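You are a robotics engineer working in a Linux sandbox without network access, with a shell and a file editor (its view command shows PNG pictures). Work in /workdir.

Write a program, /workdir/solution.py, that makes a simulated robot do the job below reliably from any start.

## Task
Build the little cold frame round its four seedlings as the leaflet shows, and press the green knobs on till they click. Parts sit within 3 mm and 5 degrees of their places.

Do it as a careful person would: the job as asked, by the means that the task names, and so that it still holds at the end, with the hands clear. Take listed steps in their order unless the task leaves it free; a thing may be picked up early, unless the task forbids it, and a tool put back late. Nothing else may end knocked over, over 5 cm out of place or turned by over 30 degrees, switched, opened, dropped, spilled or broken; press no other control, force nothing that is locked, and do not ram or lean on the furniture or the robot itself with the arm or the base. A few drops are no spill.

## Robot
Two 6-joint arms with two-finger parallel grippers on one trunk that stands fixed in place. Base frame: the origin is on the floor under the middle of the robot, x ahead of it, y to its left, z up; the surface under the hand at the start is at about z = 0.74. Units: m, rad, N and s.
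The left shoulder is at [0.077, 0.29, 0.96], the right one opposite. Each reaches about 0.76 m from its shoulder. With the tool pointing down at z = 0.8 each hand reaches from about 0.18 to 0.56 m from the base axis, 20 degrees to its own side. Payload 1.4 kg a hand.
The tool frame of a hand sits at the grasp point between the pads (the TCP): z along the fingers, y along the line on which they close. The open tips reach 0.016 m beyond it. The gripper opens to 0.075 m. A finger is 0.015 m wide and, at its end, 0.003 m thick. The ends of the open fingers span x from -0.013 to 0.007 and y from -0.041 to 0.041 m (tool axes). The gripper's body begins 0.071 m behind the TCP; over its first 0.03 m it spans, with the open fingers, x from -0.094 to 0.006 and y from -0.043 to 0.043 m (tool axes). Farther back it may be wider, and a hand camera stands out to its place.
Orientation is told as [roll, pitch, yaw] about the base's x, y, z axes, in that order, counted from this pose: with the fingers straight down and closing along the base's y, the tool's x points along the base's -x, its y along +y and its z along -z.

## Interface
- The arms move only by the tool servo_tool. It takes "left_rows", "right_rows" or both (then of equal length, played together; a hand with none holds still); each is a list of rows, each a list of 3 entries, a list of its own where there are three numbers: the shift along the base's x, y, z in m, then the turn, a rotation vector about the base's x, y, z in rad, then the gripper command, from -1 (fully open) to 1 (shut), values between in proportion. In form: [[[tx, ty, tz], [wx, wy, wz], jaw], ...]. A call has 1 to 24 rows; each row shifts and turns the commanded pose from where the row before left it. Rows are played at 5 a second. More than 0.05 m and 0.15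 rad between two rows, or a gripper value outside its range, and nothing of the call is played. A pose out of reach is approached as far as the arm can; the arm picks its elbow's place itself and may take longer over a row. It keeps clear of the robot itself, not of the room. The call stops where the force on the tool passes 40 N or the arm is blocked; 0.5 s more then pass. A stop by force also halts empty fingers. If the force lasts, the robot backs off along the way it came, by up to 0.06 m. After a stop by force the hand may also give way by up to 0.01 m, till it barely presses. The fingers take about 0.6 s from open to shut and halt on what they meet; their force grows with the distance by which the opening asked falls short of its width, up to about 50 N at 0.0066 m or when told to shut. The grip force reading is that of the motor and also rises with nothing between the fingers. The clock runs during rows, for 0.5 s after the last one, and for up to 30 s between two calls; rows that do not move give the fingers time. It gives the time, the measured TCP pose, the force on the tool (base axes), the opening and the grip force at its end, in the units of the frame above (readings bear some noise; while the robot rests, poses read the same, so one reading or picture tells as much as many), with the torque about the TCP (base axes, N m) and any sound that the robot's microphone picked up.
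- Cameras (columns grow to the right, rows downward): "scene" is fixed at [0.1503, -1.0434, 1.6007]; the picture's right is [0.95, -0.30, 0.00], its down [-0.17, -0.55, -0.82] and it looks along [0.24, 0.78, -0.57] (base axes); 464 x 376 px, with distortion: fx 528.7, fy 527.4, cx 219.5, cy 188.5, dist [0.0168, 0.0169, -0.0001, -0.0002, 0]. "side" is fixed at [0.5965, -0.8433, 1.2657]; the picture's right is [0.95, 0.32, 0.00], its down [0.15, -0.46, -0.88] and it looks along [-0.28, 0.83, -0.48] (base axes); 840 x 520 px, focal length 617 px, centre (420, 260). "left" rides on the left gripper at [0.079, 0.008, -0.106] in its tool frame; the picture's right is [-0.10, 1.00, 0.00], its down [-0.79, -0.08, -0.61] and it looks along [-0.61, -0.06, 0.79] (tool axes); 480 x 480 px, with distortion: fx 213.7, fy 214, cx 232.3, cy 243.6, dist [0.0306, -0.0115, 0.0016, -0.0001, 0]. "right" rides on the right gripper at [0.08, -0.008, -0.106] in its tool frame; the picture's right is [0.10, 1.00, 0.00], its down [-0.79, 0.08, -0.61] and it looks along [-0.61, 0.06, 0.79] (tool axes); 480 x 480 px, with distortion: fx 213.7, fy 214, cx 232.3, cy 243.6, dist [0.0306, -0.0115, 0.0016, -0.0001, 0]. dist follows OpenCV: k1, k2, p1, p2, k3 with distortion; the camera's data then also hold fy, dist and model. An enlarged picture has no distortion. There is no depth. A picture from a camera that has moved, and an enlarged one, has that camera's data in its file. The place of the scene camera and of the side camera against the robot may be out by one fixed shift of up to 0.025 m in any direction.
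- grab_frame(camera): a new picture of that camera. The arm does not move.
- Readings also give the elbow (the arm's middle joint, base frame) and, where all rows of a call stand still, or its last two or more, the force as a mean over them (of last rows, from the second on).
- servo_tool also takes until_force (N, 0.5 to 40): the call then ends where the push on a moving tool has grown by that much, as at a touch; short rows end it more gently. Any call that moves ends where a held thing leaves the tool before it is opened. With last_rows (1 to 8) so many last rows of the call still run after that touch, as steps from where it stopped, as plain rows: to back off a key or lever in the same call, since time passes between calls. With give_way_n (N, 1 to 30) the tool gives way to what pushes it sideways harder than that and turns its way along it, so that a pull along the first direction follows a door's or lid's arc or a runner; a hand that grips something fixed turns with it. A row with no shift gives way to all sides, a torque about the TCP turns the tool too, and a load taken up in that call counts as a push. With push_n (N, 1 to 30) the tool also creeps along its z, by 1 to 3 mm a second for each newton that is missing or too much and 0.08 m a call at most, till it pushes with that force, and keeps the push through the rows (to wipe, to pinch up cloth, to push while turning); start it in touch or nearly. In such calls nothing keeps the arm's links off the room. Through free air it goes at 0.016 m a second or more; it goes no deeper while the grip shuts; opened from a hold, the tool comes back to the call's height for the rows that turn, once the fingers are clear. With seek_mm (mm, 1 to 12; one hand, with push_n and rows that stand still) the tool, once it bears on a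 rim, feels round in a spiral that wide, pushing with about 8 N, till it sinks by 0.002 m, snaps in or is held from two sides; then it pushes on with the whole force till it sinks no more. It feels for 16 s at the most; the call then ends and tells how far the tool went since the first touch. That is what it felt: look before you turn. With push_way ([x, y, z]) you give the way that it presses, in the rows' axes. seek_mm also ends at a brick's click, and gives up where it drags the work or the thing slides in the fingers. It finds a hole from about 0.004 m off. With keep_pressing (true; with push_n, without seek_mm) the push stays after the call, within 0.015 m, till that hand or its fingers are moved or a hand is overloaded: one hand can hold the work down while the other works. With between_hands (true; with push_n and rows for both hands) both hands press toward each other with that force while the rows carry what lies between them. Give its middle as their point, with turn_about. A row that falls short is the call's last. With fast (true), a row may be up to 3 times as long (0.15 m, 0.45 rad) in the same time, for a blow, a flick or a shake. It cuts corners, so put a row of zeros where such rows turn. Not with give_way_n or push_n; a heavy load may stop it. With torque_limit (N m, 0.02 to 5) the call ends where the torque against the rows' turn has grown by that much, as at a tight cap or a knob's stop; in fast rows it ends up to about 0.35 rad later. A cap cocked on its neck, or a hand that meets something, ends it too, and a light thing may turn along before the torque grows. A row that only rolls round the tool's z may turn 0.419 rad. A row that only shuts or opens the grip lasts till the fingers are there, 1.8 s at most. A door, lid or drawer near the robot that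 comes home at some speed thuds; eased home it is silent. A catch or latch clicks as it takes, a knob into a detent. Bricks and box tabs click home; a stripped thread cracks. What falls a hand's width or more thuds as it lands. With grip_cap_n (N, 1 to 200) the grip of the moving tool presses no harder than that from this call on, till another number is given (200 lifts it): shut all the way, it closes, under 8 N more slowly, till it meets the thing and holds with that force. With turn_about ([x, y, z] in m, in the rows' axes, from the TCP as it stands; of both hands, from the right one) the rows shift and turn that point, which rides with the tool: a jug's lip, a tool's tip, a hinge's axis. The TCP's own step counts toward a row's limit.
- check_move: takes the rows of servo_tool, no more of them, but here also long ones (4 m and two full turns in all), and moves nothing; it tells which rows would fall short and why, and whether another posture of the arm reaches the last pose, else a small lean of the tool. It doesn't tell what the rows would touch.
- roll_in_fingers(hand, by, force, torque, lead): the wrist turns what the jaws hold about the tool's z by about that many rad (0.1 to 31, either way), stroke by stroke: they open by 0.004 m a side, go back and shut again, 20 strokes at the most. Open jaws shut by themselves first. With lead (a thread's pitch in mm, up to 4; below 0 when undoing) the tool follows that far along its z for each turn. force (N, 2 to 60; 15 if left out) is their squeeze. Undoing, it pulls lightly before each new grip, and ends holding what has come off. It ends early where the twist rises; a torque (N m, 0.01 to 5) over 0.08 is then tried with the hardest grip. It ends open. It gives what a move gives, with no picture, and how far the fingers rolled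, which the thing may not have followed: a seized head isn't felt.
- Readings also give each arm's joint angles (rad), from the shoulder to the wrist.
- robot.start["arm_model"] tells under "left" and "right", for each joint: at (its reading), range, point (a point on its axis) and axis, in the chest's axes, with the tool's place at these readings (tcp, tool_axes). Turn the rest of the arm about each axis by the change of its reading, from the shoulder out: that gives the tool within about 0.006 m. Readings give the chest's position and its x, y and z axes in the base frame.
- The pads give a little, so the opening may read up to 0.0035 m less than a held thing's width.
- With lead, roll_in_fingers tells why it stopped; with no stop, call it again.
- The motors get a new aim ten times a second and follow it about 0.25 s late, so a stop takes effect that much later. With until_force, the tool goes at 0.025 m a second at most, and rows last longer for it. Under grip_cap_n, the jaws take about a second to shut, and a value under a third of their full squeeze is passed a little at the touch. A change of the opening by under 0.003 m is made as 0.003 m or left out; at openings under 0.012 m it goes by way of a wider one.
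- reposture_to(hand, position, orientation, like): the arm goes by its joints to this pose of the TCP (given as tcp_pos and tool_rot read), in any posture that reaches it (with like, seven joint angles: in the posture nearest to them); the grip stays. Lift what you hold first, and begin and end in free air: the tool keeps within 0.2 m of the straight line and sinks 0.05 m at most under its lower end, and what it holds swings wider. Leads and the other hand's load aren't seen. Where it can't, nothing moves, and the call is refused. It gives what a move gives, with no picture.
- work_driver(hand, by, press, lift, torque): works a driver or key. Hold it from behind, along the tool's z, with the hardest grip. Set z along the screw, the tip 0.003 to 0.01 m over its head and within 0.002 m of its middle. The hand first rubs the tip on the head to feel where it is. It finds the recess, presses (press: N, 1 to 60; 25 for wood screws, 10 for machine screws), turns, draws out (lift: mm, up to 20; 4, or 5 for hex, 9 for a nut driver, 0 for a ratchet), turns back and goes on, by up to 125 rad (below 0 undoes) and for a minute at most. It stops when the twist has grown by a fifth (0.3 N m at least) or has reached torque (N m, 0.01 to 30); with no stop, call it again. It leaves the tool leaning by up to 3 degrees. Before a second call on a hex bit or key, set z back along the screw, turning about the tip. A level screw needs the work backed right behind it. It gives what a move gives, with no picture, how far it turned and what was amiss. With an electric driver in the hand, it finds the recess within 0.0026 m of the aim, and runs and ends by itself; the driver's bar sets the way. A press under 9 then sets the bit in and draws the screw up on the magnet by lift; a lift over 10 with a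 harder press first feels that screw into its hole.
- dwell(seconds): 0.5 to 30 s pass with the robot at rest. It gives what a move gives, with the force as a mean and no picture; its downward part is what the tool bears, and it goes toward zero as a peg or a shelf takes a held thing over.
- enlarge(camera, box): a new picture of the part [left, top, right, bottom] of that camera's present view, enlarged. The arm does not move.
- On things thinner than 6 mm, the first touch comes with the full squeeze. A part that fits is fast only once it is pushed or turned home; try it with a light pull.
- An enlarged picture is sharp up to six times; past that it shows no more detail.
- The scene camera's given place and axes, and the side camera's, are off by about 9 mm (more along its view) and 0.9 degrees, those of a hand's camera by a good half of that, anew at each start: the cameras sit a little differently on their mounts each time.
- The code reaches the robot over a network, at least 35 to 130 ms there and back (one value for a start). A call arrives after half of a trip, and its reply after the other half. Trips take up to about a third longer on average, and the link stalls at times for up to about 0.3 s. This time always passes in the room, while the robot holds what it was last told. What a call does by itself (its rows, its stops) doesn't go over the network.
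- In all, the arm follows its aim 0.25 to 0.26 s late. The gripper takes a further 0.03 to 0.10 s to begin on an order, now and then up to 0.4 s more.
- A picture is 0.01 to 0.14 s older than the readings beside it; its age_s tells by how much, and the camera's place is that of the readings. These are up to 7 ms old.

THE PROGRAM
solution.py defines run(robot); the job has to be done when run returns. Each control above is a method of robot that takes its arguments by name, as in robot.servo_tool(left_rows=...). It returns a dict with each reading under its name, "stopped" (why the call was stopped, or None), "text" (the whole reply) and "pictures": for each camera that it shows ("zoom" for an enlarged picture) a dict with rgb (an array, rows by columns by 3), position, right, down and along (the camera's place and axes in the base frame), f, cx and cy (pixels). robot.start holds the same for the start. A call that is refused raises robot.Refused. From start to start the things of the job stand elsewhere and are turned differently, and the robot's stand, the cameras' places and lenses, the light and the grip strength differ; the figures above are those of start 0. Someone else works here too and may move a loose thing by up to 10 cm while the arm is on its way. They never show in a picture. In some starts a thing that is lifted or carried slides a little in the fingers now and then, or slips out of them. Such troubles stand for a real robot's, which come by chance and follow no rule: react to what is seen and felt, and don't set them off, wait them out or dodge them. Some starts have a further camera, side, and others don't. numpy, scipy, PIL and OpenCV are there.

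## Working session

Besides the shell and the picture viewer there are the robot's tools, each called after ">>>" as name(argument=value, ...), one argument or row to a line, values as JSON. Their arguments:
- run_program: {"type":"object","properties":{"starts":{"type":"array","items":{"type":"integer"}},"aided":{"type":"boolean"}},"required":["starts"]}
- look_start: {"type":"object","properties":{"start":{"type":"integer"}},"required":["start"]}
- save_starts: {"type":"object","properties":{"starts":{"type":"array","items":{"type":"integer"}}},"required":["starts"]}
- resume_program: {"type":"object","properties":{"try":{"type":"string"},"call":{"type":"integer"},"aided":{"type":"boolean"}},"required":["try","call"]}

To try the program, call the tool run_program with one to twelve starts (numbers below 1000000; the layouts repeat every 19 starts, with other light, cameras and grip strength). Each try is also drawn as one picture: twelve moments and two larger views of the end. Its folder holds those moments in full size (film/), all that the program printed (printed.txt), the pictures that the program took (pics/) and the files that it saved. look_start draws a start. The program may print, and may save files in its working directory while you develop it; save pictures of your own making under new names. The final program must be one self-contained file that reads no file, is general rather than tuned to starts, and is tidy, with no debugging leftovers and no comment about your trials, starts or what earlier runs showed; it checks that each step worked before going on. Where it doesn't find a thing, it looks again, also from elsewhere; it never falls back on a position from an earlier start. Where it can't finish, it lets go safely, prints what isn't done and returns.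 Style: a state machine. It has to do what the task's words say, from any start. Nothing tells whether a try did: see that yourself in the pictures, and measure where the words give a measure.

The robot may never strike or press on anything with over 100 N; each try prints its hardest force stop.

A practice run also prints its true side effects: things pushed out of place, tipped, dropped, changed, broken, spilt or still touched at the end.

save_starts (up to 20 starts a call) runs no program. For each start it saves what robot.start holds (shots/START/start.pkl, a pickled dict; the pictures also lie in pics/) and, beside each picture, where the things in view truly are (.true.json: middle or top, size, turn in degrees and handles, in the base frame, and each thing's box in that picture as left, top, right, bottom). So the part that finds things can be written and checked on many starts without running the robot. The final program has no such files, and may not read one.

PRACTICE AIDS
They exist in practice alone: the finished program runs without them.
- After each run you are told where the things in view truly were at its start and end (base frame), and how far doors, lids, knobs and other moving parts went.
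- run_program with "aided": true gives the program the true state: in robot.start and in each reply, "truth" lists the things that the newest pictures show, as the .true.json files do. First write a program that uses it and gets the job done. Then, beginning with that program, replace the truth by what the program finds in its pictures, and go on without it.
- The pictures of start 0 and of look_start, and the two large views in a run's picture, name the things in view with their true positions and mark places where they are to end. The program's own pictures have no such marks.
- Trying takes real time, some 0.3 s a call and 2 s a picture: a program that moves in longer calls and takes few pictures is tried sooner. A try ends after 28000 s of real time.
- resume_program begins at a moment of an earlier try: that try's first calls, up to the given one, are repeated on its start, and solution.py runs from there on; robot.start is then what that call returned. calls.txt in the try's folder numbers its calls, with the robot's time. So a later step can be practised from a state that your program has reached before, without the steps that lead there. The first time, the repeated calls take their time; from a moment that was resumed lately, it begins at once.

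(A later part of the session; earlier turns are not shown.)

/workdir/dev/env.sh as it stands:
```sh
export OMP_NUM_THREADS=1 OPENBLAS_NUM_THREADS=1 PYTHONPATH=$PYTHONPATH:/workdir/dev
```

View /workdir/runs/062_start147/film.png

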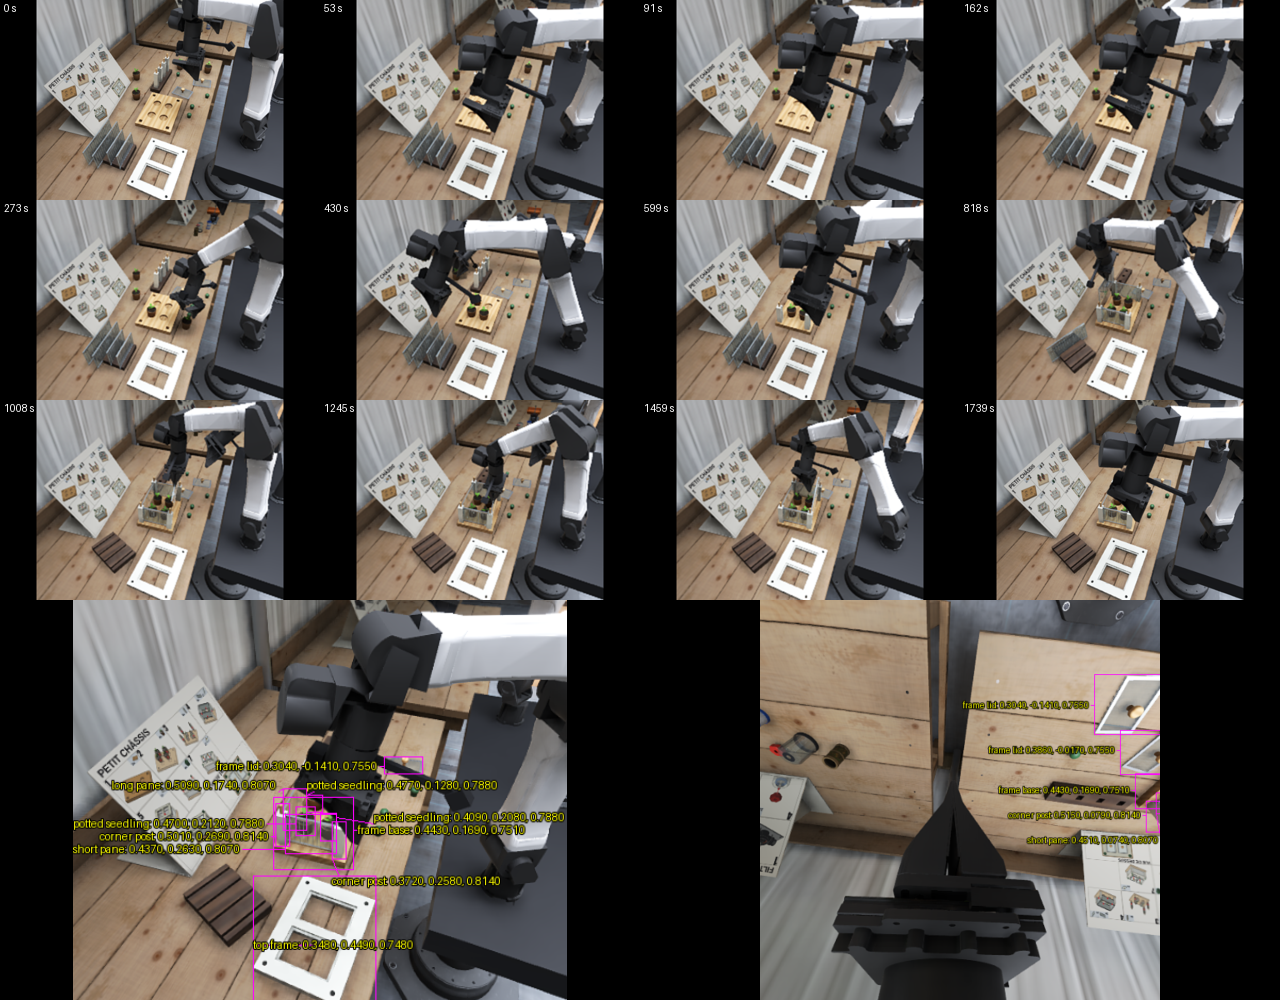

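```bash
cd /workdir/dev; . ./env.sh; awk '$1>=690 && $1<=880' ../runs/062_start147/trace.txt | grep -v "until_force': 10}" | cut -c1-175 | tail -110
```

```text
 695  837.8 STATE grasp left long pane [559.91 447.89 746.33] to [378. 169. 762.] tilt 20
 697  843.7   fit 205 sight long pane [0.44 0.84] pane  0.7/0.1 hand 1.0/0.3 long  0.7/0.1
 698  847.0     l 3 rows {'until_force': 12} at [550.3, 426.3, 830.5] F [-0.2, 0.6, 0.0] w 20.1 g 0.0  
 699  847.0   fit 206 sight long pane [0.38 0.83] pane  0.6/0.1 hand 0.9/0.3 long  0.4/0.6
 700  848.2     l 1 rows {'grip_cap_n': 200} at [550.6, 426.7, 830.5] F [0.2, -0.4, 0.5] w 3.0 g 51.9  
 701  849.3 STATE carry
 702  849.3   fit 207 carry long pane [0.47] long  3.7/0.5
 705  862.3 STATE insert
 707  862.3   fit 208 measure long pane [0.52 0.8  0.78 0.57 0.73 0.84] base 1.0/0.1 hand 0.5/0.4 hand 2.1/0.5 long  3.4/0.5
 707  862.3   JUMP 209 measure long pane [0.59 0.79 0.78 0.59 0.74 0.84] 5.8/0.1 [382.92 173.29 884.98] [-0.01  0.    1.  ]
 707  862.3       off [  4.26   5.09 122.98] [-0.04 -0.48  0.25] miss 6.9
 712  872.4   fit 210 measure long pane [0.57 0.78 0.78 0.58 0.75 0.83] base 0.1/0.0 hand 0.3/0.4 hand 0.2/0.1 long  1.0/0.3
 712  872.4       off [  1.01  -0.24 124.82] [ 0.26 -0.1   0.24] miss 1.4
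 717  876.7   fit 211 measure long pane [0.54 0.82 0.79 0.5  0.78 0.83] base 0.4/0.0 hand 0.7/0.1 hand 0.4/0.1 long  0.3/0.2
 717  876.7       off [-1.46 -0.84 93.6 ] [0.   0.53 0.22] miss 2.0
 722  880.0   fit 212 measure long pane [0.56 0.81 0.78 0.51 0.77 0.83] base 0.1/0.0 hand 0.7/0.3 hand 0.1/0.0 long  0.3/0.2
 722  880.0       off [ 1.54 -0.11 95.8 ] [-0.13 -0.01  0.11] miss 1.7
 728  884.0   fit 213 measure long pane [0.55 0.82 0.79 0.59 0.76 0.82] base 0.4/0.1 hand 0.7/0.3 hand 0.3/0.1 long  0.3/0.3
 728  884.0       off [ 1.8  -1.19 95.78] [-0.2  -0.46 -0.41] miss 2.7
 731  885.4   fit 214 measure long pane [0.54 0.81 0.8  0.51 0.78 0.84] base 0.2/0.0 hand 0.9/0.4 hand 0.1/0.1 long  0.3/0.2
 731  885.4       off [ 0.19 -0.42 95.41] [ 0.02 -0.11 -0.2 ] miss 0.7
 732  887.1     l 1 rows {'until_force': 8} at [381.4, 187.0, 943.5] F [1.6, 0.7, 4.7] w 3.0 g 51.9  
 733  890.7     l 4 rows {'until_force': 8} at [379.1, 195.2, 880.0] F [-2.7, 2.0, 2.7] w 3.0 g 52.4 stopped in row 4 (left hand): the force on the tool changed by as much as 
 735  890.7   fit 215 measure long pane [0.28 0.48 0.25 0.08 0.39 0.52] base 1.6/1.4 hand 2.3/1.4 hand 0.8/0.9 long  3.9/2.1
 735  890.7       off [-1.15 15.77 23.67] [ 2.94 -0.39 -1.  ] miss 16.1
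 738  898.7   fit 216 measure long pane [0.27 0.84 0.82 0.5  0.77 0.81] base 4.1/0.8 hand 1.0/0.4 hand 1.5/1.1 long  5.7/3.0
 738  898.7       off [ -3.39  16.81 103.11] [ 1.49  0.62 -1.14] miss 17.5
 744  909.6   fit 217 measure long pane [0.29 0.83 0.85 0.49 0.75 0.84] base 0.6/0.0 hand 1.0/0.4 hand 0.4/0.1 long  1.9/0.7
 744  909.6       off [ 0.13 -1.75 96.98] [-0.1  -0.01 -0.15] miss 1.8
 750  919.8   fit 218 measure long pane [0.3  0.82 0.81 0.49 0.74 0.83] base 0.1/0.0 hand 0.9/0.4 hand 0.1/0.0 long  4.9/1.7
 750  919.8       off [ 1.29 -3.93 93.46] [-1.72  0.1  -0.11] miss 4.2
 756  929.9   fit 219 measure long pane [0.3  0.83 0.82 0.54 0.72 0.81] base 0.4/0.1 hand 1.0/0.3 hand 0.2/0.1 long  4.8/1.8
 756  929.9       off [-0.23 -5.73 93.33] [-1.74 -0.23 -0.12] miss 5.8
 760  938.2   fit 220 measure long pane [0.3  0.83 0.84 0.6  0.75 0.81] base 0.6/0.1 hand 0.8/0.3 hand 0.3/0.1 long  3.0/1.0
 760  938.2       off [-0.99  0.32 95.6 ] [0.08 0.25 0.85] miss 2.3
 766  949.4   fit 221 measure long pane [0.32 0.82 0.82 0.61 0.75 0.82] base 0.3/0.0 hand 1.1/0.4 hand 0.2/0.0 long  2.4/1.1
 766  949.4       off [ 0.46 -2.42 93.18] [-1.14  0.03 -0.58] miss 2.8
 772  960.1   fit 222 measure long pane [0.32 0.83 0.85 0.58 0.74 0.8 ] base 0.2/0.0 hand 0.6/0.3 hand 0.1/0.0 long  2.2/0.6
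 772  960.1       off [-0.84 -2.18 93.41] [-0.42 -0.03 -0.24] miss 2.5
 776  970.0   fit 223 measure long pane [0.29 0.84 0.82 0.56 0.74 0.79] base 0.1/0.0 hand 0.9/0.4 hand 0.1/0.0 long  1.8/0.4
 776  970.0       off [ 0.68 -2.61 93.27] [-1.04 -0.31  0.34] miss 2.8
 777  978.6     l 1 rows {'until_force': 8} at [376.7, 189.7, 948.6] F [0.1, 0.3, 1.1] w 3.0 g 52.1  
 778  982.5     l 4 rows {'until_force': 8} at [379.2, 183.1, 879.3] F [-0.5, 1.4, 1.3] w 3.0 g 51.3 stopped in row 4 (left hand): the force on the tool changed by as much as 
 780  982.5   fit 224 measure long pane [0.3  0.68 0.35 0.   0.28 0.79] base 1.2/0.3 hand 2.0/0.5 hand 1.8/0.2 long  2.7/1.6
 780  982.5       off [  1.78 -13.34  14.79] [-3.75 -0.18 -0.36] miss 13.7
 783  990.2   fit 225 measure long pane [0.28 0.8  0.8  0.56 0.78 0.78] base 1.9/0.2 hand 0.8/0.3 hand 1.4/0.2 long  0.8/0.2
 783  990.2   JUMP 226 measure long pane [0.32 0.8  0.8  0.55 0.77 0.78] 6.2/1.6 [376.68 144.39 864.8 ] [-0.01  0.09  1.  ]
 783  990.2       off [  0.62 -17.57 102.8 ] [-5.39 -0.37  0.39] miss 18.0
 787 1000.1   fit 227 measure long pane [0.3  0.84 0.8  0.53 0.77 0.8 ] base 0.3/0.0 hand 1.2/0.6 hand 0.2/0.1 long  1.3/0.5
 787 1000.1   JUMP 228 measure long pane [0.31 0.85 0.8  0.54 0.77 0.8 ] 3.0/0.5 [376.57 157.59 855.06] [-0.  0.  1.]
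 787 1000.1       off [ 0.58 -4.59 93.06] [-0.19 -0.08 -0.18] miss 4.7
 793 1010.8   fit 229 measure long pane [0.27 0.84 0.78 0.48 0.77 0.79] base 0.5/0.1 hand 0.8/0.3 hand 0.3/0.1 long  2.3/0.4
 793 1010.8       off [-0.17 -4.79 93.3 ] [0.07 0.22 0.33] miss 4.9
 797 1020.1   fit 230 measure long pane [0.28 0.84 0.81 0.55 0.78 0.78] base 0.3/0.1 hand 0.5/0.4 hand 0.3/0.1 long  1.4/0.3
 797 1020.1   JUMP 231 measure long pane [0.28 0.84 0.8  0.56 0.78 0.78] 3.5/0.8 [376.72 158.11 856.66] [-0.    0.01  1.  ]
 797 1020.1       off [ 0.7   0.02 95.8 ] [ 0.04 -0.32  0.17] miss 1.0
 798 1028.9     l 1 rows {'until_force': 8} at [377.0, 200.9, 958.6] F [0.8, -0.7, 0.2] w 3.0 g 52.1  
 799 1033.3     l 4 rows {'until_force': 8} at [377.4, 200.8, 880.0] F [-1.0, 0.1, 1.9] w 3.0 g 51.6 stopped in row 4 (left hand): the force on the tool changed by as much as 
 801 1033.3   fit 232 measure long pane [0.28 0.77 0.3  0.29 0.39 0.68] base 2.5/0.3 hand 1.1/0.5 hand 1.8/0.6 long  6.6/3.0
 801 1033.3       off [0.44 0.45 7.39] [0.7  0.12 0.48] miss 1.3
 804 1040.4   fit 233 measure long pane [0.29 0.76 0.29 0.28 0.38 0.67] base 1.1/0.0 hand 1.5/0.6 hand 0.3/0.2 long  3.1/1.2
 804 1040.4       off [-0.88 -0.82  8.53] [ 0.87  0.33 -0.38] miss 1.7
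 808 1050.6   fit 234 measure long pane [0.25 0.8  0.81 0.66 0.73 0.81] base 3.3/0.4 hand 0.4/0.4 hand 3.1/0.3 long  8.1/4.2
 808 1050.6       off [  0.36  -0.29 107.28] [ 0.15  0.07 -0.15] miss 0.7
 813 1061.3   fit 235 measure long pane [0.25 0.82 0.84 0.66 0.72 0.82] base 0.3/0.0 hand 0.6/0.3 hand 0.2/0.0 long  4.0/1.6
 813 1061.3       off [ 0.5   0.66 94.44] [ 0.14 -0.04 -0.08] miss 0.9
 814 1069.2     l 1 rows {'until_force': 8} at [378.0, 202.7, 957.3] F [0.2, -0.5, -0.5] w 3.0 g 52.0  
 815 1073.5     l 4 rows {'until_force': 8} at [380.0, 199.9, 880.0] F [-0.5, 0.6, 0.1] w 3.0 g 52.2 stopped in row 4 (left hand): the force on the tool changed by as much as 
 817 1073.5   fit 236 measure long pane [0.26 0.75 0.33 0.42 0.46 0.4 ] base 2.1/0.0 hand 1.9/0.8 hand 1.4/0.4 long  1.2/1.0
 817 1073.5       off [ 3.97 -2.56  7.57] [-0.93 -0.2   0.22] miss 5.0
 820 1081.6   fit 237 measure long pane [0.25 0.81 0.84 0.67 0.69 0.78] base 2.2/0.3 hand 0.3/0.6 hand 1.3/0.5 long  12.1/3.8
 820 1081.6   JUMP 238 measure long pane [0.24 0.81 0.84 0.66 0.7  0.79] 6.3/2.1 [378.04 145.34 878.21] [-0.01  0.11  0.99]
 820 1081.6       off [  0.86  -1.04 109.2 ] [-0.41 -0.28 -0.09] miss 1.4
 824 1091.4   fit 239 measure long pane [0.25 0.81 0.82 0.66 0.72 0.8 ] base 0.4/0.0 hand 1.0/0.5 hand 0.4/0.0 long  4.0/1.8
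 824 1091.4   JUMP 240 measure long pane [0.25 0.81 0.81 0.64 0.73 0.79] 6.8/2.5 [376.53 153.75 861.77] [-0.    0.08  1.  ]
 824 1091.4       off [-0.25  0.31 94.7 ] [-0.11  0.03  0.05] miss 0.4
 825 1099.7     l 1 rows {'until_force': 8} at [377.5, 202.1, 956.9] F [0.9, -0.1, 0.9] w 3.0 g 51.6  
 826 1103.8     l 4 rows {'until_force': 8} at [378.8, 198.7, 879.9] F [-1.7, 0.7, 0.5] w 3.0 g 52.1 stopped in row 4 (left hand): the force on the tool changed by as much as 
 828 1103.8   fit 241 measure long pane [0.26 0.7  0.33 0.44 0.43 0.36] base 1.9/0.1 hand 2.6/0.8 hand 1.6/0.5 long  1.8/0.7
 828 1103.8   JUMP 242 measure long pane [0.27 0.69 0.36 0.44 0.46 0.37] 4.3/2.3 [377.23 160.84 767.27] [ 0.01 -0.03  1.  ]
 828 1103.8       off [ 2.41 -2.34  6.95] [-0.52  0.2   0.59] miss 4.0
 831 1111.3   fit 243 measure long pane [0.24 0.7  0.33 0.43 0.43 0.38] base 0.1/0.2 hand 2.3/0.8 hand 0.9/0.2 long  1.4/0.7
 831 1111.3   JUMP 244 measure long pane [0.28 0.73 0.32 0.44 0.44 0.38] 5.5/3.0 [377.75 153.34 772.93] [-0.    0.07  1.  ]
 831 1111.3       off [ 2.21 -2.52  6.98] [-0.62  0.11  0.62] miss 4.0
 834 1118.8   fit 245 measure long pane [0.26 0.81 0.82 0.63 0.71 0.77] base 1.7/0.2 hand 1.1/0.6 hand 1.6/0.5 long  6.0/2.1
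 834 1118.8       off [  0.13  -0.86 109.91] [-0.02  0.19  0.22] miss 1.0
 839 1128.9   fit 246 measure long pane [0.26 0.81 0.83 0.64 0.72 0.79] base 0.4/0.1 hand 0.7/0.6 hand 0.5/0.1 long  2.2/0.9
 839 1128.9       off [ 0.61 -0.84 96.62] [-0.14 -0.12 -0.08] miss 1.1
 840 1137.4     l 1 rows {'until_force': 8} at [378.3, 201.5, 956.4] F [0.0, -0.5, 0.5] w 3.0 g 52.8  
 841 1141.6     l 3 rows {'until_force': 8} at [379.9, 200.0, 879.9] F [-1.6, -0.2, 0.2] w 3.0 g 52.0 stopped in row 3 (left hand): the force on the tool changed by as much as
 843 1141.6   fit 247 measure long pane [0.26 0.74 0.35 0.42 0.46 0.37] base 1.8/0.3 hand 2.8/0.9 hand 1.8/0.5 long  1.3/1.5
 843 1141.6       off [ 3.05 -2.18  7.14] [-0.69  0.13  0.19] miss 4.0
 846 1148.9   fit 248 measure long pane [0.26 0.61 0.45 0.38 0.6  0.34] base 1.3/0.1 hand 3.6/0.9 hand 1.9/0.3 long  4.7/2.1
 846 1148.9   JUMP 249 measure long pane [0.26 0.62 0.54 0.34 0.67 0.32] 5.2/2.2 [379.16 146.99 772.71] [-0.01  0.08  1.  ]
 846 1148.9       off [ 2.87 -2.03  7.46] [-0.54 -0.09  0.2 ] miss 3.8
 850 1159.3   fit 250 measure long pane [0.25 0.81 0.82 0.57 0.76 0.77] base 2.0/0.5 hand 2.3/0.6 hand 2.0/0.6 long  2.9/0.2
 850 1159.3   JUMP 251 measure long pane [0.26 0.81 0.82 0.61 0.76 0.76] 4.5/1.3 [377.84 155.4  875.71] [-0.    0.03  1.  ]
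 850 1159.3       off [  0.93  -0.07 108.47] [-0.14 -0.07  0.02] miss 1.0
 855 1170.3   fit 252 measure long pane [0.27 0.85 0.82 0.52 0.76 0.76] base 0.2/0.1 hand 1.3/0.6 hand 0.4/0.1 long  1.5/0.5
 855 1170.3       off [-0.36  4.62 94.61] [1.02 0.2  0.12] miss 4.7
 861 1180.5   fit 253 measure long pane [0.32 0.83 0.79 0.58 0.76 0.76] base 0.7/0.0 hand 1.5/0.5 hand 0.6/0.0 long  3.2/0.8
 861 1180.5       off [-1.15  4.46 95.16] [ 0.9  -0.14 -0.21] miss 4.7
 866 1189.5   fit 254 measure long pane [0.3  0.83 0.78 0.58 0.75 0.76] base 0.2/0.1 hand 0.8/0.5 hand 0.1/0.1 long  2.5/1.0
 866 1189.5       off [-0.82  4.66 95.12] [ 0.91 -0.05 -0.2 ] miss 4.8
 869 1197.1   fit 255 measure long pane [0.3  0.83 0.81 0.53 0.76 0.76] base 0.3/0.0 hand 1.3/0.5 hand 0.4/0.0 long  2.8/0.8
 869 1197.1       off [-0.87 -2.69 93.59] [-0.6   0.31  0.18] miss 3.0
 874 1206.4   fit 256 measure long pane [0.3  0.86 0.76 0.57 0.74 0.77] base 0.2/0.0 hand 1.4/0.5 hand 0.2/0.1 long  2.8/1.2
 874 1206.4       off [ 0.32  4.59 94.5 ] [1.14 0.11 0.22] miss 4.7
 880 1216.4   fit 257 measure long pane [0.29 0.86 0.81 0.53 0.75 0.79] base 0.1/0.0 hand 0.9/0.6 hand 0.2/0.1 long  1.7/0.4
 880 1216.4       off [ 1.03 -0.09 96.74] [-0.28 -0.54 -0.22] miss 1.4
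```

```bash
cd /workdir/dev; . ./env.sh; cat fv.py; python fv.py 062_start147 214 215 216 217 232 239 267 269; cat ../src/e_bench.py
```

```text
import sys,cv2,numpy as np
ims=[cv2.imread('/workdir/runs/%s/fits/%04d.jpg'%(sys.argv[1],int(k))) for k in sys.argv[2:]]
cells=[im[:,i:i+480] for im in ims for i in range(0,im.shape[1],480)]
cols=4 if len(cells)>4 else 2
while len(cells)%cols: cells.append(cells[0]*0)
out=np.vstack([np.hstack(cells[i:i+cols]) for i in range(0,len(cells),cols)])
if cols==2: out=cv2.resize(out,None,fx=1.6,fy=1.6,interpolation=cv2.INTER_CUBIC)
cv2.imwrite('/workdir/view/a.png',out)
from d_arm import *

# ----------------------------------------------------------------------------
# The bench: both arms, the things on the table, and ways to look at them.
# ----------------------------------------------------------------------------

PARKED = np.array([-0.5, 0.0, 1.55, 1.4, np.pi / 2, -0.5])
UNSEEN = Thing('unseen', np.eye(4), shape=Shape([
    block((170, 900), 800, (740, 890)),
    np.vstack([block((520, 900), 800, [740] * 2), block((670, 900), 800, [1000] * 2)])], spacing=400))
FINGER_TIPS = np.array([[0.004, OPEN / 2, 0.012], [0.004, -OPEN / 2, 0.012]])
FOUND, CONFIRMED, PLAIN, CERTAIN = 0.3, 0.45, 0.55, 0.7
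ATTITUDES = np.array([turn('z', yaw) @ turn('y', tilt) for tilt in np.arange(0, 181, 20) * DEG
                      for yaw in np.linspace(0, 2 * np.pi, int(16 * np.sin(tilt)) + 2)[1:]])
MARKS = ('base', 'post', 'frame', 'knob', 'post rack', 'pane rack')
SLIDE_DOUBT = spread(2, 2, yaw=0.7)

# For each kind that stands on the table: how many there are, and the least score of a match.
STOCK = {'leaflet': (1, 0.6), 'frame': (1, 0.7), 'post rack': (1, 0.55), 'pane rack': (1, 0.5),
         'lid': (2, 0.72), 'pot': (4, 0.55), 'knob': (4, 0.3)}


def holder_doubt(thing):
    """How a thing may stand otherwise in its holder, on the table, or where it has fallen."""
    if thing.leans():
        sway = 7 if thing.kind == 'knob' else 2
        return spread(4, 4, 1, sway, sway, 5, about=inverse(thing.pose) @ shift(*thing.middle()))
    if thing.parent is None:
        return spread(4, 4, 0.5, 0.2, 0.2, 3 * bool(thing.shape.symmetry))
    return spread(2.5, 0.4, 0.3, 2, 0.2, 0.4) if 'pane' in thing.kind else spread(0.7, 0.7, 0.4, 0.4, 0.4, 1.5)


def jumps(node, hand=None):
    """The node's offset, and others farther away than a fit reaches: across the table, or between a hand's pads."""
    steps = np.vstack([np.zeros(3), ring(0.01, 0, count=6), ring(0.02, 0, count=6)])
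    plane = turn('z', heading((hand or node).pose)) @ turn('x', 90 * DEG * bool(hand))
    shifted = node.offset @ shift(*(carry(plane, steps) @ node.pose[:3, :3]).T)
    return [*shifted, *turn('y', np.array([-8, 8, -16, 16, -25, 25] if hand else []) * DEG) @ node.offset]


class Trouble(Exception):
    """A step did not work. It may name a thing whose place is then in doubt."""

    def __init__(self, reason, thing=None):
        super().__init__(reason)
        self.thing = thing


class Bench:
    def __init__(self, robot):
        self.arms = [Arm(robot, 'left'), Arm(robot, 'right')]
        self.things = []
        self.base, self.table = None, None
        self.grooves = collections.defaultdict(float)

    def all(self, kind):
        return [thing for thing in self.things if thing.kind == kind]

    def racks(self):
        return self.all('post rack') + self.all('pane rack')

    def missing(self):
        return [kind for kind, (count, _) in STOCK.items() if len(self.all(kind)) < count]

    def riders(self, node):
        return [thing for thing in self.things if thing.rides_on(node)]

    def other(self, arm):
        return self.arms[arm is self.arms[0]]

    def obstacles(self, arm):
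        unseen = [] if self.all('leaflet') and len(self.racks()) == 2 else [UNSEEN]
        return [thing for thing in self.things if thing is not arm.held] + [STAND] + unseen + self.other(arm).parts()

    # Getting about.

    def travel(self, arm, joints):
        """Takes the arm to the posture. Tells whether there is a way.

        Where there is none, or the robot holds the arm back, the other arm makes room if it can.
        """
        for _ in range(2):
            legs = arm.route(joints, self.obstacles(arm))
            stop = legs and arm.swing(legs)
            if stop:
                raise Trouble(f'the {arm.name} arm was stopped on its way: {stop}')
            if legs and norm((arm.hand.pose - arm.frames(joints)[3])[:3, 3]) < 0.025 or not self.park(self.other(arm)):
                break
        return bool(legs)

    def park(self, arm):
        """Takes an arm that holds nothing out of the way, if it can. Tells whether it moved."""
        legs = not arm.held and abs(arm.joints - PARKED).max() > 0.15 and arm.route(PARKED, self.obstacles(arm))
        return bool(legs) and not arm.swing(legs)

    def park_both(self):
        """The first arm gets a second turn, as the other one may have been in its way."""
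        for arm in self.arms + self.arms[:1]:
            self.park(arm)

    def make_way(self, arm, postures):
        if arm.room(postures, self.other(arm).parts(), table=False).min() < 0.039:
            self.park(self.other(arm))

    def tour(self, arm, postures):
        """Takes the arm to each of the postures that it can get to, always to the nearest one next."""
        left = list(postures)
        while left:
            if self.travel(arm, left.pop(int(np.argmin(norm(np.array(left) - arm.joints))))):
                yield

    # Looking.

    def look(self, arm, points=None, margin=12):
        """A view from the arm's camera, enlarged to the points."""
        parts = arm.parts()[:3] + self.other(arm).parts()
        screens = [carry(part.pose, solid) for part in parts for solid in part.shape.solids[:2 if part is parts[2] else None]]
        view = View(arm.snap(points, margin), arm.mount, arm.hand, screens, arm.table_colour)
        if points is None and arm.table_colour is None:
            view.measure_table()
            arm.table_colour = view.table_colour
        return view

    def clear_ones(self, arm, postures, costs, points=None):
        """The postures in which the arm has room, and from which the other arm leaves the points in view; the cheapest first."""
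        order = np.argsort(costs)[:np.isfinite(costs).sum()]
        screens = [] if points is None else self.other(arm).parts()[2:]
        for first in range(0, min(len(order), 1500), 20):
            batch = order[first:first + 20]
            apart = arm.room(postures[batch], self.other(arm).parts(), table=False) > 0.035
            for k in batch[apart & (arm.room(postures[batch], self.obstacles(arm)) > 0.025)]:
                eye = arm.cameras(postures[k])[:3, 3]
                if sum(screen.hides(points, eye).mean() for screen in screens) < 0.15:
                    yield k

    def first_clear(self, arm, postures, costs):
        for k in self.clear_ones(arm, postures, costs):
            return k
        raise Trouble(f'the {arm.name} arm finds no place to look from')

    def cover(self, arm, points, count):
        """Postures that together show the points from near by, each from several places."""
        postures = arm.postures[arm.frames(arm.postures)[3][:, 2, 3] > 0.98]
        shown, distance = arm.in_sight(postures, points)
        eyes, chosen = arm.cameras(postures)[:, :3, 3], []
        steepness = (eyes[:, 2:] - points[:, 2]) / distance
        worth, need = shown * ramp(distance, 0.8, 0.5) * ramp(steepness, 0.45, 0.8), np.ones(len(points))
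        for _ in range(count):
            fresh = np.all([norm(eyes - eyes[k]) > 0.1 for k in chosen], axis=0)
            chosen.append(self.first_clear(arm, postures, -(worth @ need) * fresh))
            need *= 1 - 0.6 * worth[chosen[-1]]
        return postures[chosen]

    def watch(self, arm, points, elevation, anew=False, past=()):
        """Takes the arm to where it sees the points well, past some things, if it can; with anew, from another direction than now.

        A part in the other hand is watched obliquely to that hand's own view, and past its fingers.
        """
        postures, other = np.vstack([arm.joints, arm.postures]), self.other(arm)
        shown, distance = arm.in_sight(postures, points)
        eyes = arm.cameras(postures)[:, :3, 3]
        sights = unit(eyes - points.mean(0))
        costs = 20 * (1 - shown.mean(1)) + distance.mean(1).clip(0.22, None) / 0.08 + 0.3 * norm(postures - arm.joints)
        costs += ((np.arcsin(sights[:, 2]) - elevation) / (15 * DEG)) ** 2 + 8 * anew * (norm(sights - sights[0]) < 25 * DEG)
        costs += sum(10 * thing.hides(eyes, points.mean(0)) for thing in past)
        costs[0] -= 1.0
        if other.held:
            own_sight = other.cameras(other.joints)[:2, 3] - points.mean(0)[:2]
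            costs += 10 * (abs(unit(sights[:, :2]) @ unit(own_sight)) - 0.4) ** 2
            hidden, fingers = np.ones(len(costs)), other.parts()[:2]
            for k in np.argsort(costs)[:300]:
                eye = eyes[k] + other.held.middle() - points.mean(0)
                places = carry(other.held.pose, edges_toward(other.held, eye)[:, :3])
                hidden[k] = sum(finger.hides(places, eye).mean() for finger in fingers)
            costs += 10 * hidden
        for k in itertools.islice(self.clear_ones(arm, postures, costs, points), 4):
            if k == 0 or self.travel(arm, postures[k]):
                return

    def nearer_arm(self, point):
        return self.arms[int(point[1] < 0)]

    def match(self, views, thing, freedom, holder, sure=0.0):
        """Fits the thing, and the holder with what is fixed to it, to the views. Gives the two matching shares.

        Where a share is less than sure, it tries farther around. A round part has to match far better there, as its lean hardly shows.
        """
        marks = [other for other in self.things if holder and other.rides_on(holder) and other is not thing and other.kind in MARKS]
        hand = thing.parent if thing.parent is not holder else None
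        freedoms = {holder: SLIDE_DOUBT} if holder else {}
        freedoms.update({view.parent: view.parent.doubt for view in views if marks or not hand})
        task = {**freedoms, thing: freedom}, [thing] + marks, views, self.things
        known, holder_known = thing.offset, holder and holder.offset
        shares = fit(*task)
        if min(shares[0], max(shares[1:], default=1)) < sure:
            node = thing if hand else holder or thing
            shares = best_fit(node, jumps(node, hand), *task, max(0.04 if thing.shape.symmetry else 0.18, CONFIRMED - shares[0]))
        share, holder_share = shares[0], max(shares[1:], default=0)
        if holder and max(share, holder_share) < FOUND:
            holder.offset = holder_known
        if share < FOUND:
            thing.offset = known
        elif thing.kind == 'post' and not hand and self.face_post(thing, views):
            raise Trouble('the grooves of a post face another way than they seemed to')
        return share, holder_share

    # Calibration.

    def sight_fingers(self, arm):
        """Where the tips of the open fingers are in the camera's frame, or None."""
        arm.grip(OPEN)
        picture = arm.snap(carry(arm.hand.pose, block((-10, 7), 42, (-15, 16)) * MM), 20)
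        fingers = [Thing('finger', pose, arm.hand, FINGER_EDGES) for pose in finger_poses(OPEN)]
        for depth in (0, 10, -10, 20, -20):
            view = View(picture, arm.mount @ shift(z=depth * MM), arm.hand)
            for size in (1.0, 0.3):
                shares = fit({view: size * spread(4, 4, 4, 0.5, 0.5, 0.5)}, fingers, [view])
            if shares.min() > 0.55:
                return carry(inverse(view.offset), FINGER_TIPS)
        return None

    def sight_base(self, view):
        """The base's pose as a view from an arm that is not yet calibrated has it, or None."""
        found = search(SHAPES['base'], [view], level=TABLE + BOARD * MM, count=1)[0][0]
        for yaw in (0, 90, 12, -12, 45, -45):
            base = Thing('base', found @ turn('z', yaw * DEG))
            ray = unit((inverse(base.pose) @ view.pose)[:3, 3])
            if fit({base: np.c_[spread(8, 8, 8, 3, 3, 4), np.r_[0.03 * ray, 0, 0, 0]]}, [base], [view]) > 0.75:
                fit({base: spread(5, 5, 5, 2, 2, 2)}, [base], [view])
                return base.pose
        return None

    def varied_postures(self, arm, count):
        """Postures that show the whole base and differ as much as they can."""
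        shown, distance = arm.in_sight(arm.postures, self.base.corners())
        steep = arm.cameras(arm.postures)[:, 2, 3] - TABLE > 0.55 * distance.mean(1)
        postures = arm.postures[shown.all(1) & steep & (distance.mean(1) < 0.5)]
        apart, chosen = norm(postures - postures.mean(0)), []
        for _ in range(count):
            chosen.append(postures[self.first_clear(arm, postures, -apart)])
            apart = np.min([norm((postures - joints) * (2, 2, 2, 2, 2, 0.7)) for joints in chosen], axis=0)
        return chosen

    def calibrate(self, sightings, tips):
        """Finds the arms' errors and the base's place. Gives the misfit of each sighting.

        sightings: (arm, read joints, the base in the camera), arm after arm; tips: for each arm, its finger tips in the camera.
        The readings are taken to be nearly right in the posture in which an arm began.
        """
        owners, joints, bases = map(np.array, zip(*sightings))

        def unpack(values):
            errors = dict(zip(self.arms, values[3:].reshape(2, -1) * ERROR_SIZES))
            return shift(*values[:2], TABLE + BOARD * MM) @ turn('z', values[2]), errors

        def misfits(values):
            base, errors = unpack(values)
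            cameras = np.concatenate([arm.tool_at(joints[owners == arm], errors[arm]) @ arm.mount_at(errors[arm]) for arm in self.arms])
            of_base = untwist(inverse(base) @ cameras @ bases) / ([0.8 * MM] * 3 + [0.15 * DEG] * 3)
            of_tips = [(carry(arm.mount_at(errors[arm]), seen) - FINGER_TIPS) / (0.2 * MM) for arm, seen in tips.items()]
            at_first = [(arm.tool_at(arm.first_joints, errors[arm]) - chain(arm.side, arm.first_joints)[3])[:3, 3] / (0.004, 0.007, 0.0015)
                        for arm in self.arms]
            return np.r_[of_base.ravel(), np.ravel(of_tips), np.ravel(at_first), values[3:]]

        start = np.r_[self.base.pose[:2, 3], heading(self.base.pose), np.ravel([arm.errors / ERROR_SIZES for arm in self.arms])]
        solution = least_squares(misfits, start, loss='soft_l1', f_scale=2.5, x_scale='jac')
        self.base.offset, errors = unpack(solution.x)
        for arm in self.arms:
            arm.errors = errors[arm]
            arm.renew_hand()
        return norm(solution.fun[:6 * len(sightings)].reshape(-1, 6))

    # Finding things.

    def spot(self, kind, views):
        """Adds the things of the kind that the views show and that are missing from the known ones."""
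        count, least = STOCK[kind]
        for pose, score in search(SHAPES[kind], views, count=count + 2):
            known = self.all(kind)
            if score > least and len(known) < count and all(norm((pose - thing.pose)[:2, 3]) > 0.025 for thing in known):
                thing = Thing(kind, pose)
                fit({thing: spread(6, 6, yaw=4 * bool(thing.shape.symmetry))}, [thing], views, self.things)
                self.things.append(thing)
                if 'rack' in kind:
                    self.fill_rack(thing)

    def face_post(self, post, views):
        """Turns the post so that its grooves are where the views so far show them. Gives the quarter turns."""
        signs = self.grooves[post] + sum(groove_signs(post, view, self.things) for view in views)
        quarters = int(np.argmax(signs + np.roll(signs, -1)))
        post.offset = post.offset @ turn('z', quarters * 90 * DEG)
        self.grooves[post] = np.roll(signs, -quarters)
        return quarters

    def faces_known(self, post):
        return (self.grooves[post][:2] - self.grooves[post][2:]).min() > 0.8

    def find_again(self, holder, views):
        """Moves the base or a rack to where the views show it."""
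        known = holder.offset
        found = [pose @ turn('z', np.pi * (pose[:2, 0] @ known[:2, 0] < 0)) for pose, _ in search(holder.shape, views, known[2, 3], 3)]
        best_fit(holder, [known] + found, {holder: spread(6, 6, yaw=4)}, [holder], views, self.things, 0.1)

    def outline_table(self):
        """The table reaches at least as far as the things that stand on it."""
        corners = np.vstack([thing.corners() for thing in self.things])
        self.table = ConvexHull(corners[corners[:, 2] < TABLE + 5 * MM, :2]).equations

    def on_table(self, poses, margin=-0.015):
        return (poses[..., :2, 3] @ self.table[:, :2].T + self.table[:, 2]).max(-1) < margin

    def close_views(self, points):
        arm, views = self.nearer_arm(points.mean(0)), []
        for elevation, anew in ((80, False), (45, True)):
            self.watch(arm, points, elevation * DEG, anew, self.riders(self.base))
            views.append(self.look(arm, points, 25))
        return views

    def green_guesses(self, thing, views, others):
        """Near views and poses for a lost pot or knob: every attitude, with its green where no other thing explains it."""
        spots = Spots(thing.kind, views, others)
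        for _ in range(3):
            place, votes = spots.take_best()
            if votes > Spots.LEAST:
                near = self.close_views(place + block(*[thing.shape.radius + 0.03] * 2, 0.02))
                place = Spots(thing.kind, views + near * 3, others).take_best(np.c_[place - 0.05, place + 0.05])[0]
                poses = shift(*place) @ ATTITUDES @ shift(*-Thing(thing.kind, STANDING).mark())
                heights = clearance([Thing(thing.kind, poses)], [])
                if Spots(thing.kind, near).votes(place[None]) > Spots.LEAST:
                    yield near, poses[heights > min(heights.max(), 0) - 0.015]

    def pale_guesses(self, thing, views, others):
        """Near views and poses for a lost part: where it seems to rest on the table, a board or the walls, and tipped from there."""
        levels = TABLE + np.array([0, BOARD, BOARD + POST_HEIGHT + FRAME_HEIGHT]) * MM
        found = [Thing(thing.kind, pose) for rest in RESTS.get(thing.kind, []) for level in levels
                 for pose, score in search(thing.shape, views, level, 10, rest) if score > FOUND and self.on_table(pose, 0.11)]
        found = [guess for guess in found if clearance([guess], others, table=False)[0] > -4 * MM]
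        found.sort(key=lambda guess: -fit({guess: holder_doubt(guess)}, [guess], views, others)[0])
        roll, pitch = grid((0, -12, 12, -25, 25), (0, -12, 12, -25, 25)).T * DEG
        for guess in found[:4]:
            middle = shift(*guess.middle())
            near = self.close_views(guess.middle() + block(*[thing.shape.radius] * 2, 0.02))
            yield near, middle @ turn('x', roll) @ turn('y', pitch) @ inverse(middle) @ guess.pose

    def examine(self, thing, views, poses):
        """Finds out how a part stands or lies, beginning at each of the poses. Tells whether it is there."""
        freedom, thing.parent = spread(6, 6, 6, 8, 8, 8 * bool(thing.shape.symmetry), about=shift(*thing.shape.centre)), None
        best_fit(thing, poses, {thing: freedom, **{view.parent: view.parent.doubt for view in views}}, [thing], views, self.things)
        if (abs(carry(inverse(self.base.pose), thing.middle()[None])[0, :2]) < self.base.shape.skin.max(0)[:2]).all():
            thing.ride(self.base)
        if thing.kind == 'post':
            ends = thing.offset @ [np.eye(4), shift(z=POST_HEIGHT * MM) @ DOWN @ turn('z', 90 * DEG)]
            best_fit(thing, ends, {thing: 0.3 * freedom}, [thing], views, self.things)
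            self.grooves.pop(thing, None)
            self.face_post(thing, views)
        if self.match(views, thing, 0.3 * freedom, thing.parent)[0] < (CONFIRMED if thing.kind in GREENS else PLAIN):
            return False
        if not thing.parent and thing.corners()[:, 2].min() < TABLE + 6 * MM:
            thing.offset = thing.pose if lean(thing.pose) > 4 * DEG else upright(thing.pose, TABLE)
            thing.offset = shift(z=TABLE - thing.corners()[:, 2].min()) @ thing.pose
        return True

    def seek(self, thing, views, others):
        """Looks for a lost part in its holder, and then all over the table. Tells whether it is found."""
        last = thing.offset, thing.parent
        if thing.parent and self.match(self.close_views(thing.corners()), thing, holder_doubt(thing), thing.parent, CERTAIN)[0] > CONFIRMED:
            return True
        guesses = self.green_guesses if thing.kind in GREENS else self.pale_guesses
        if any(self.examine(thing, *guess) for guess in guesses(thing, views, others)):
            return True
        thing.offset, thing.parent = last
        return False

    def fill_rack(self, rack):
        if rack.kind == 'post rack':
            self.things += [Thing('post', shift(0, y * MM, BOARD * MM), rack) for y in POST_HOLES]
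        else:
            self.things += [Thing('long pane' if y > 0 else 'short pane', shift(0, y * MM, SLOT_FLOOR * MM), rack) for y in PANE_SLOTS]

    def check_rack(self, rack):
        """Measures a rack and its parts from near by, from further places where a view leaves doubts."""
        parts = [thing for thing in self.riders(rack) if thing is not rack]
        posts = [part for part in parts if part.kind == 'post']
        points = np.vstack([part.corners() for part in parts + [rack]])
        arm = self.nearer_arm(points.mean(0))
        for elevation in (60, 80, 45):
            self.watch(arm, points[::max(1, len(points) // 30)], elevation * DEG)
            views = [self.look(arm, points, 30)]
            for size in (2.0, 0.5):
                shares = list(fit({rack: size * spread(4, 4, 0.5, yaw=2)}, [rack], views, self.things))
            shares += [fit({part: holder_doubt(part)}, [part], views, self.things)[0] for part in parts]
            for post in posts:
                self.face_post(post, views)
            if min(shares) > FOUND and all(map(self.faces_known, posts)):
                return
```

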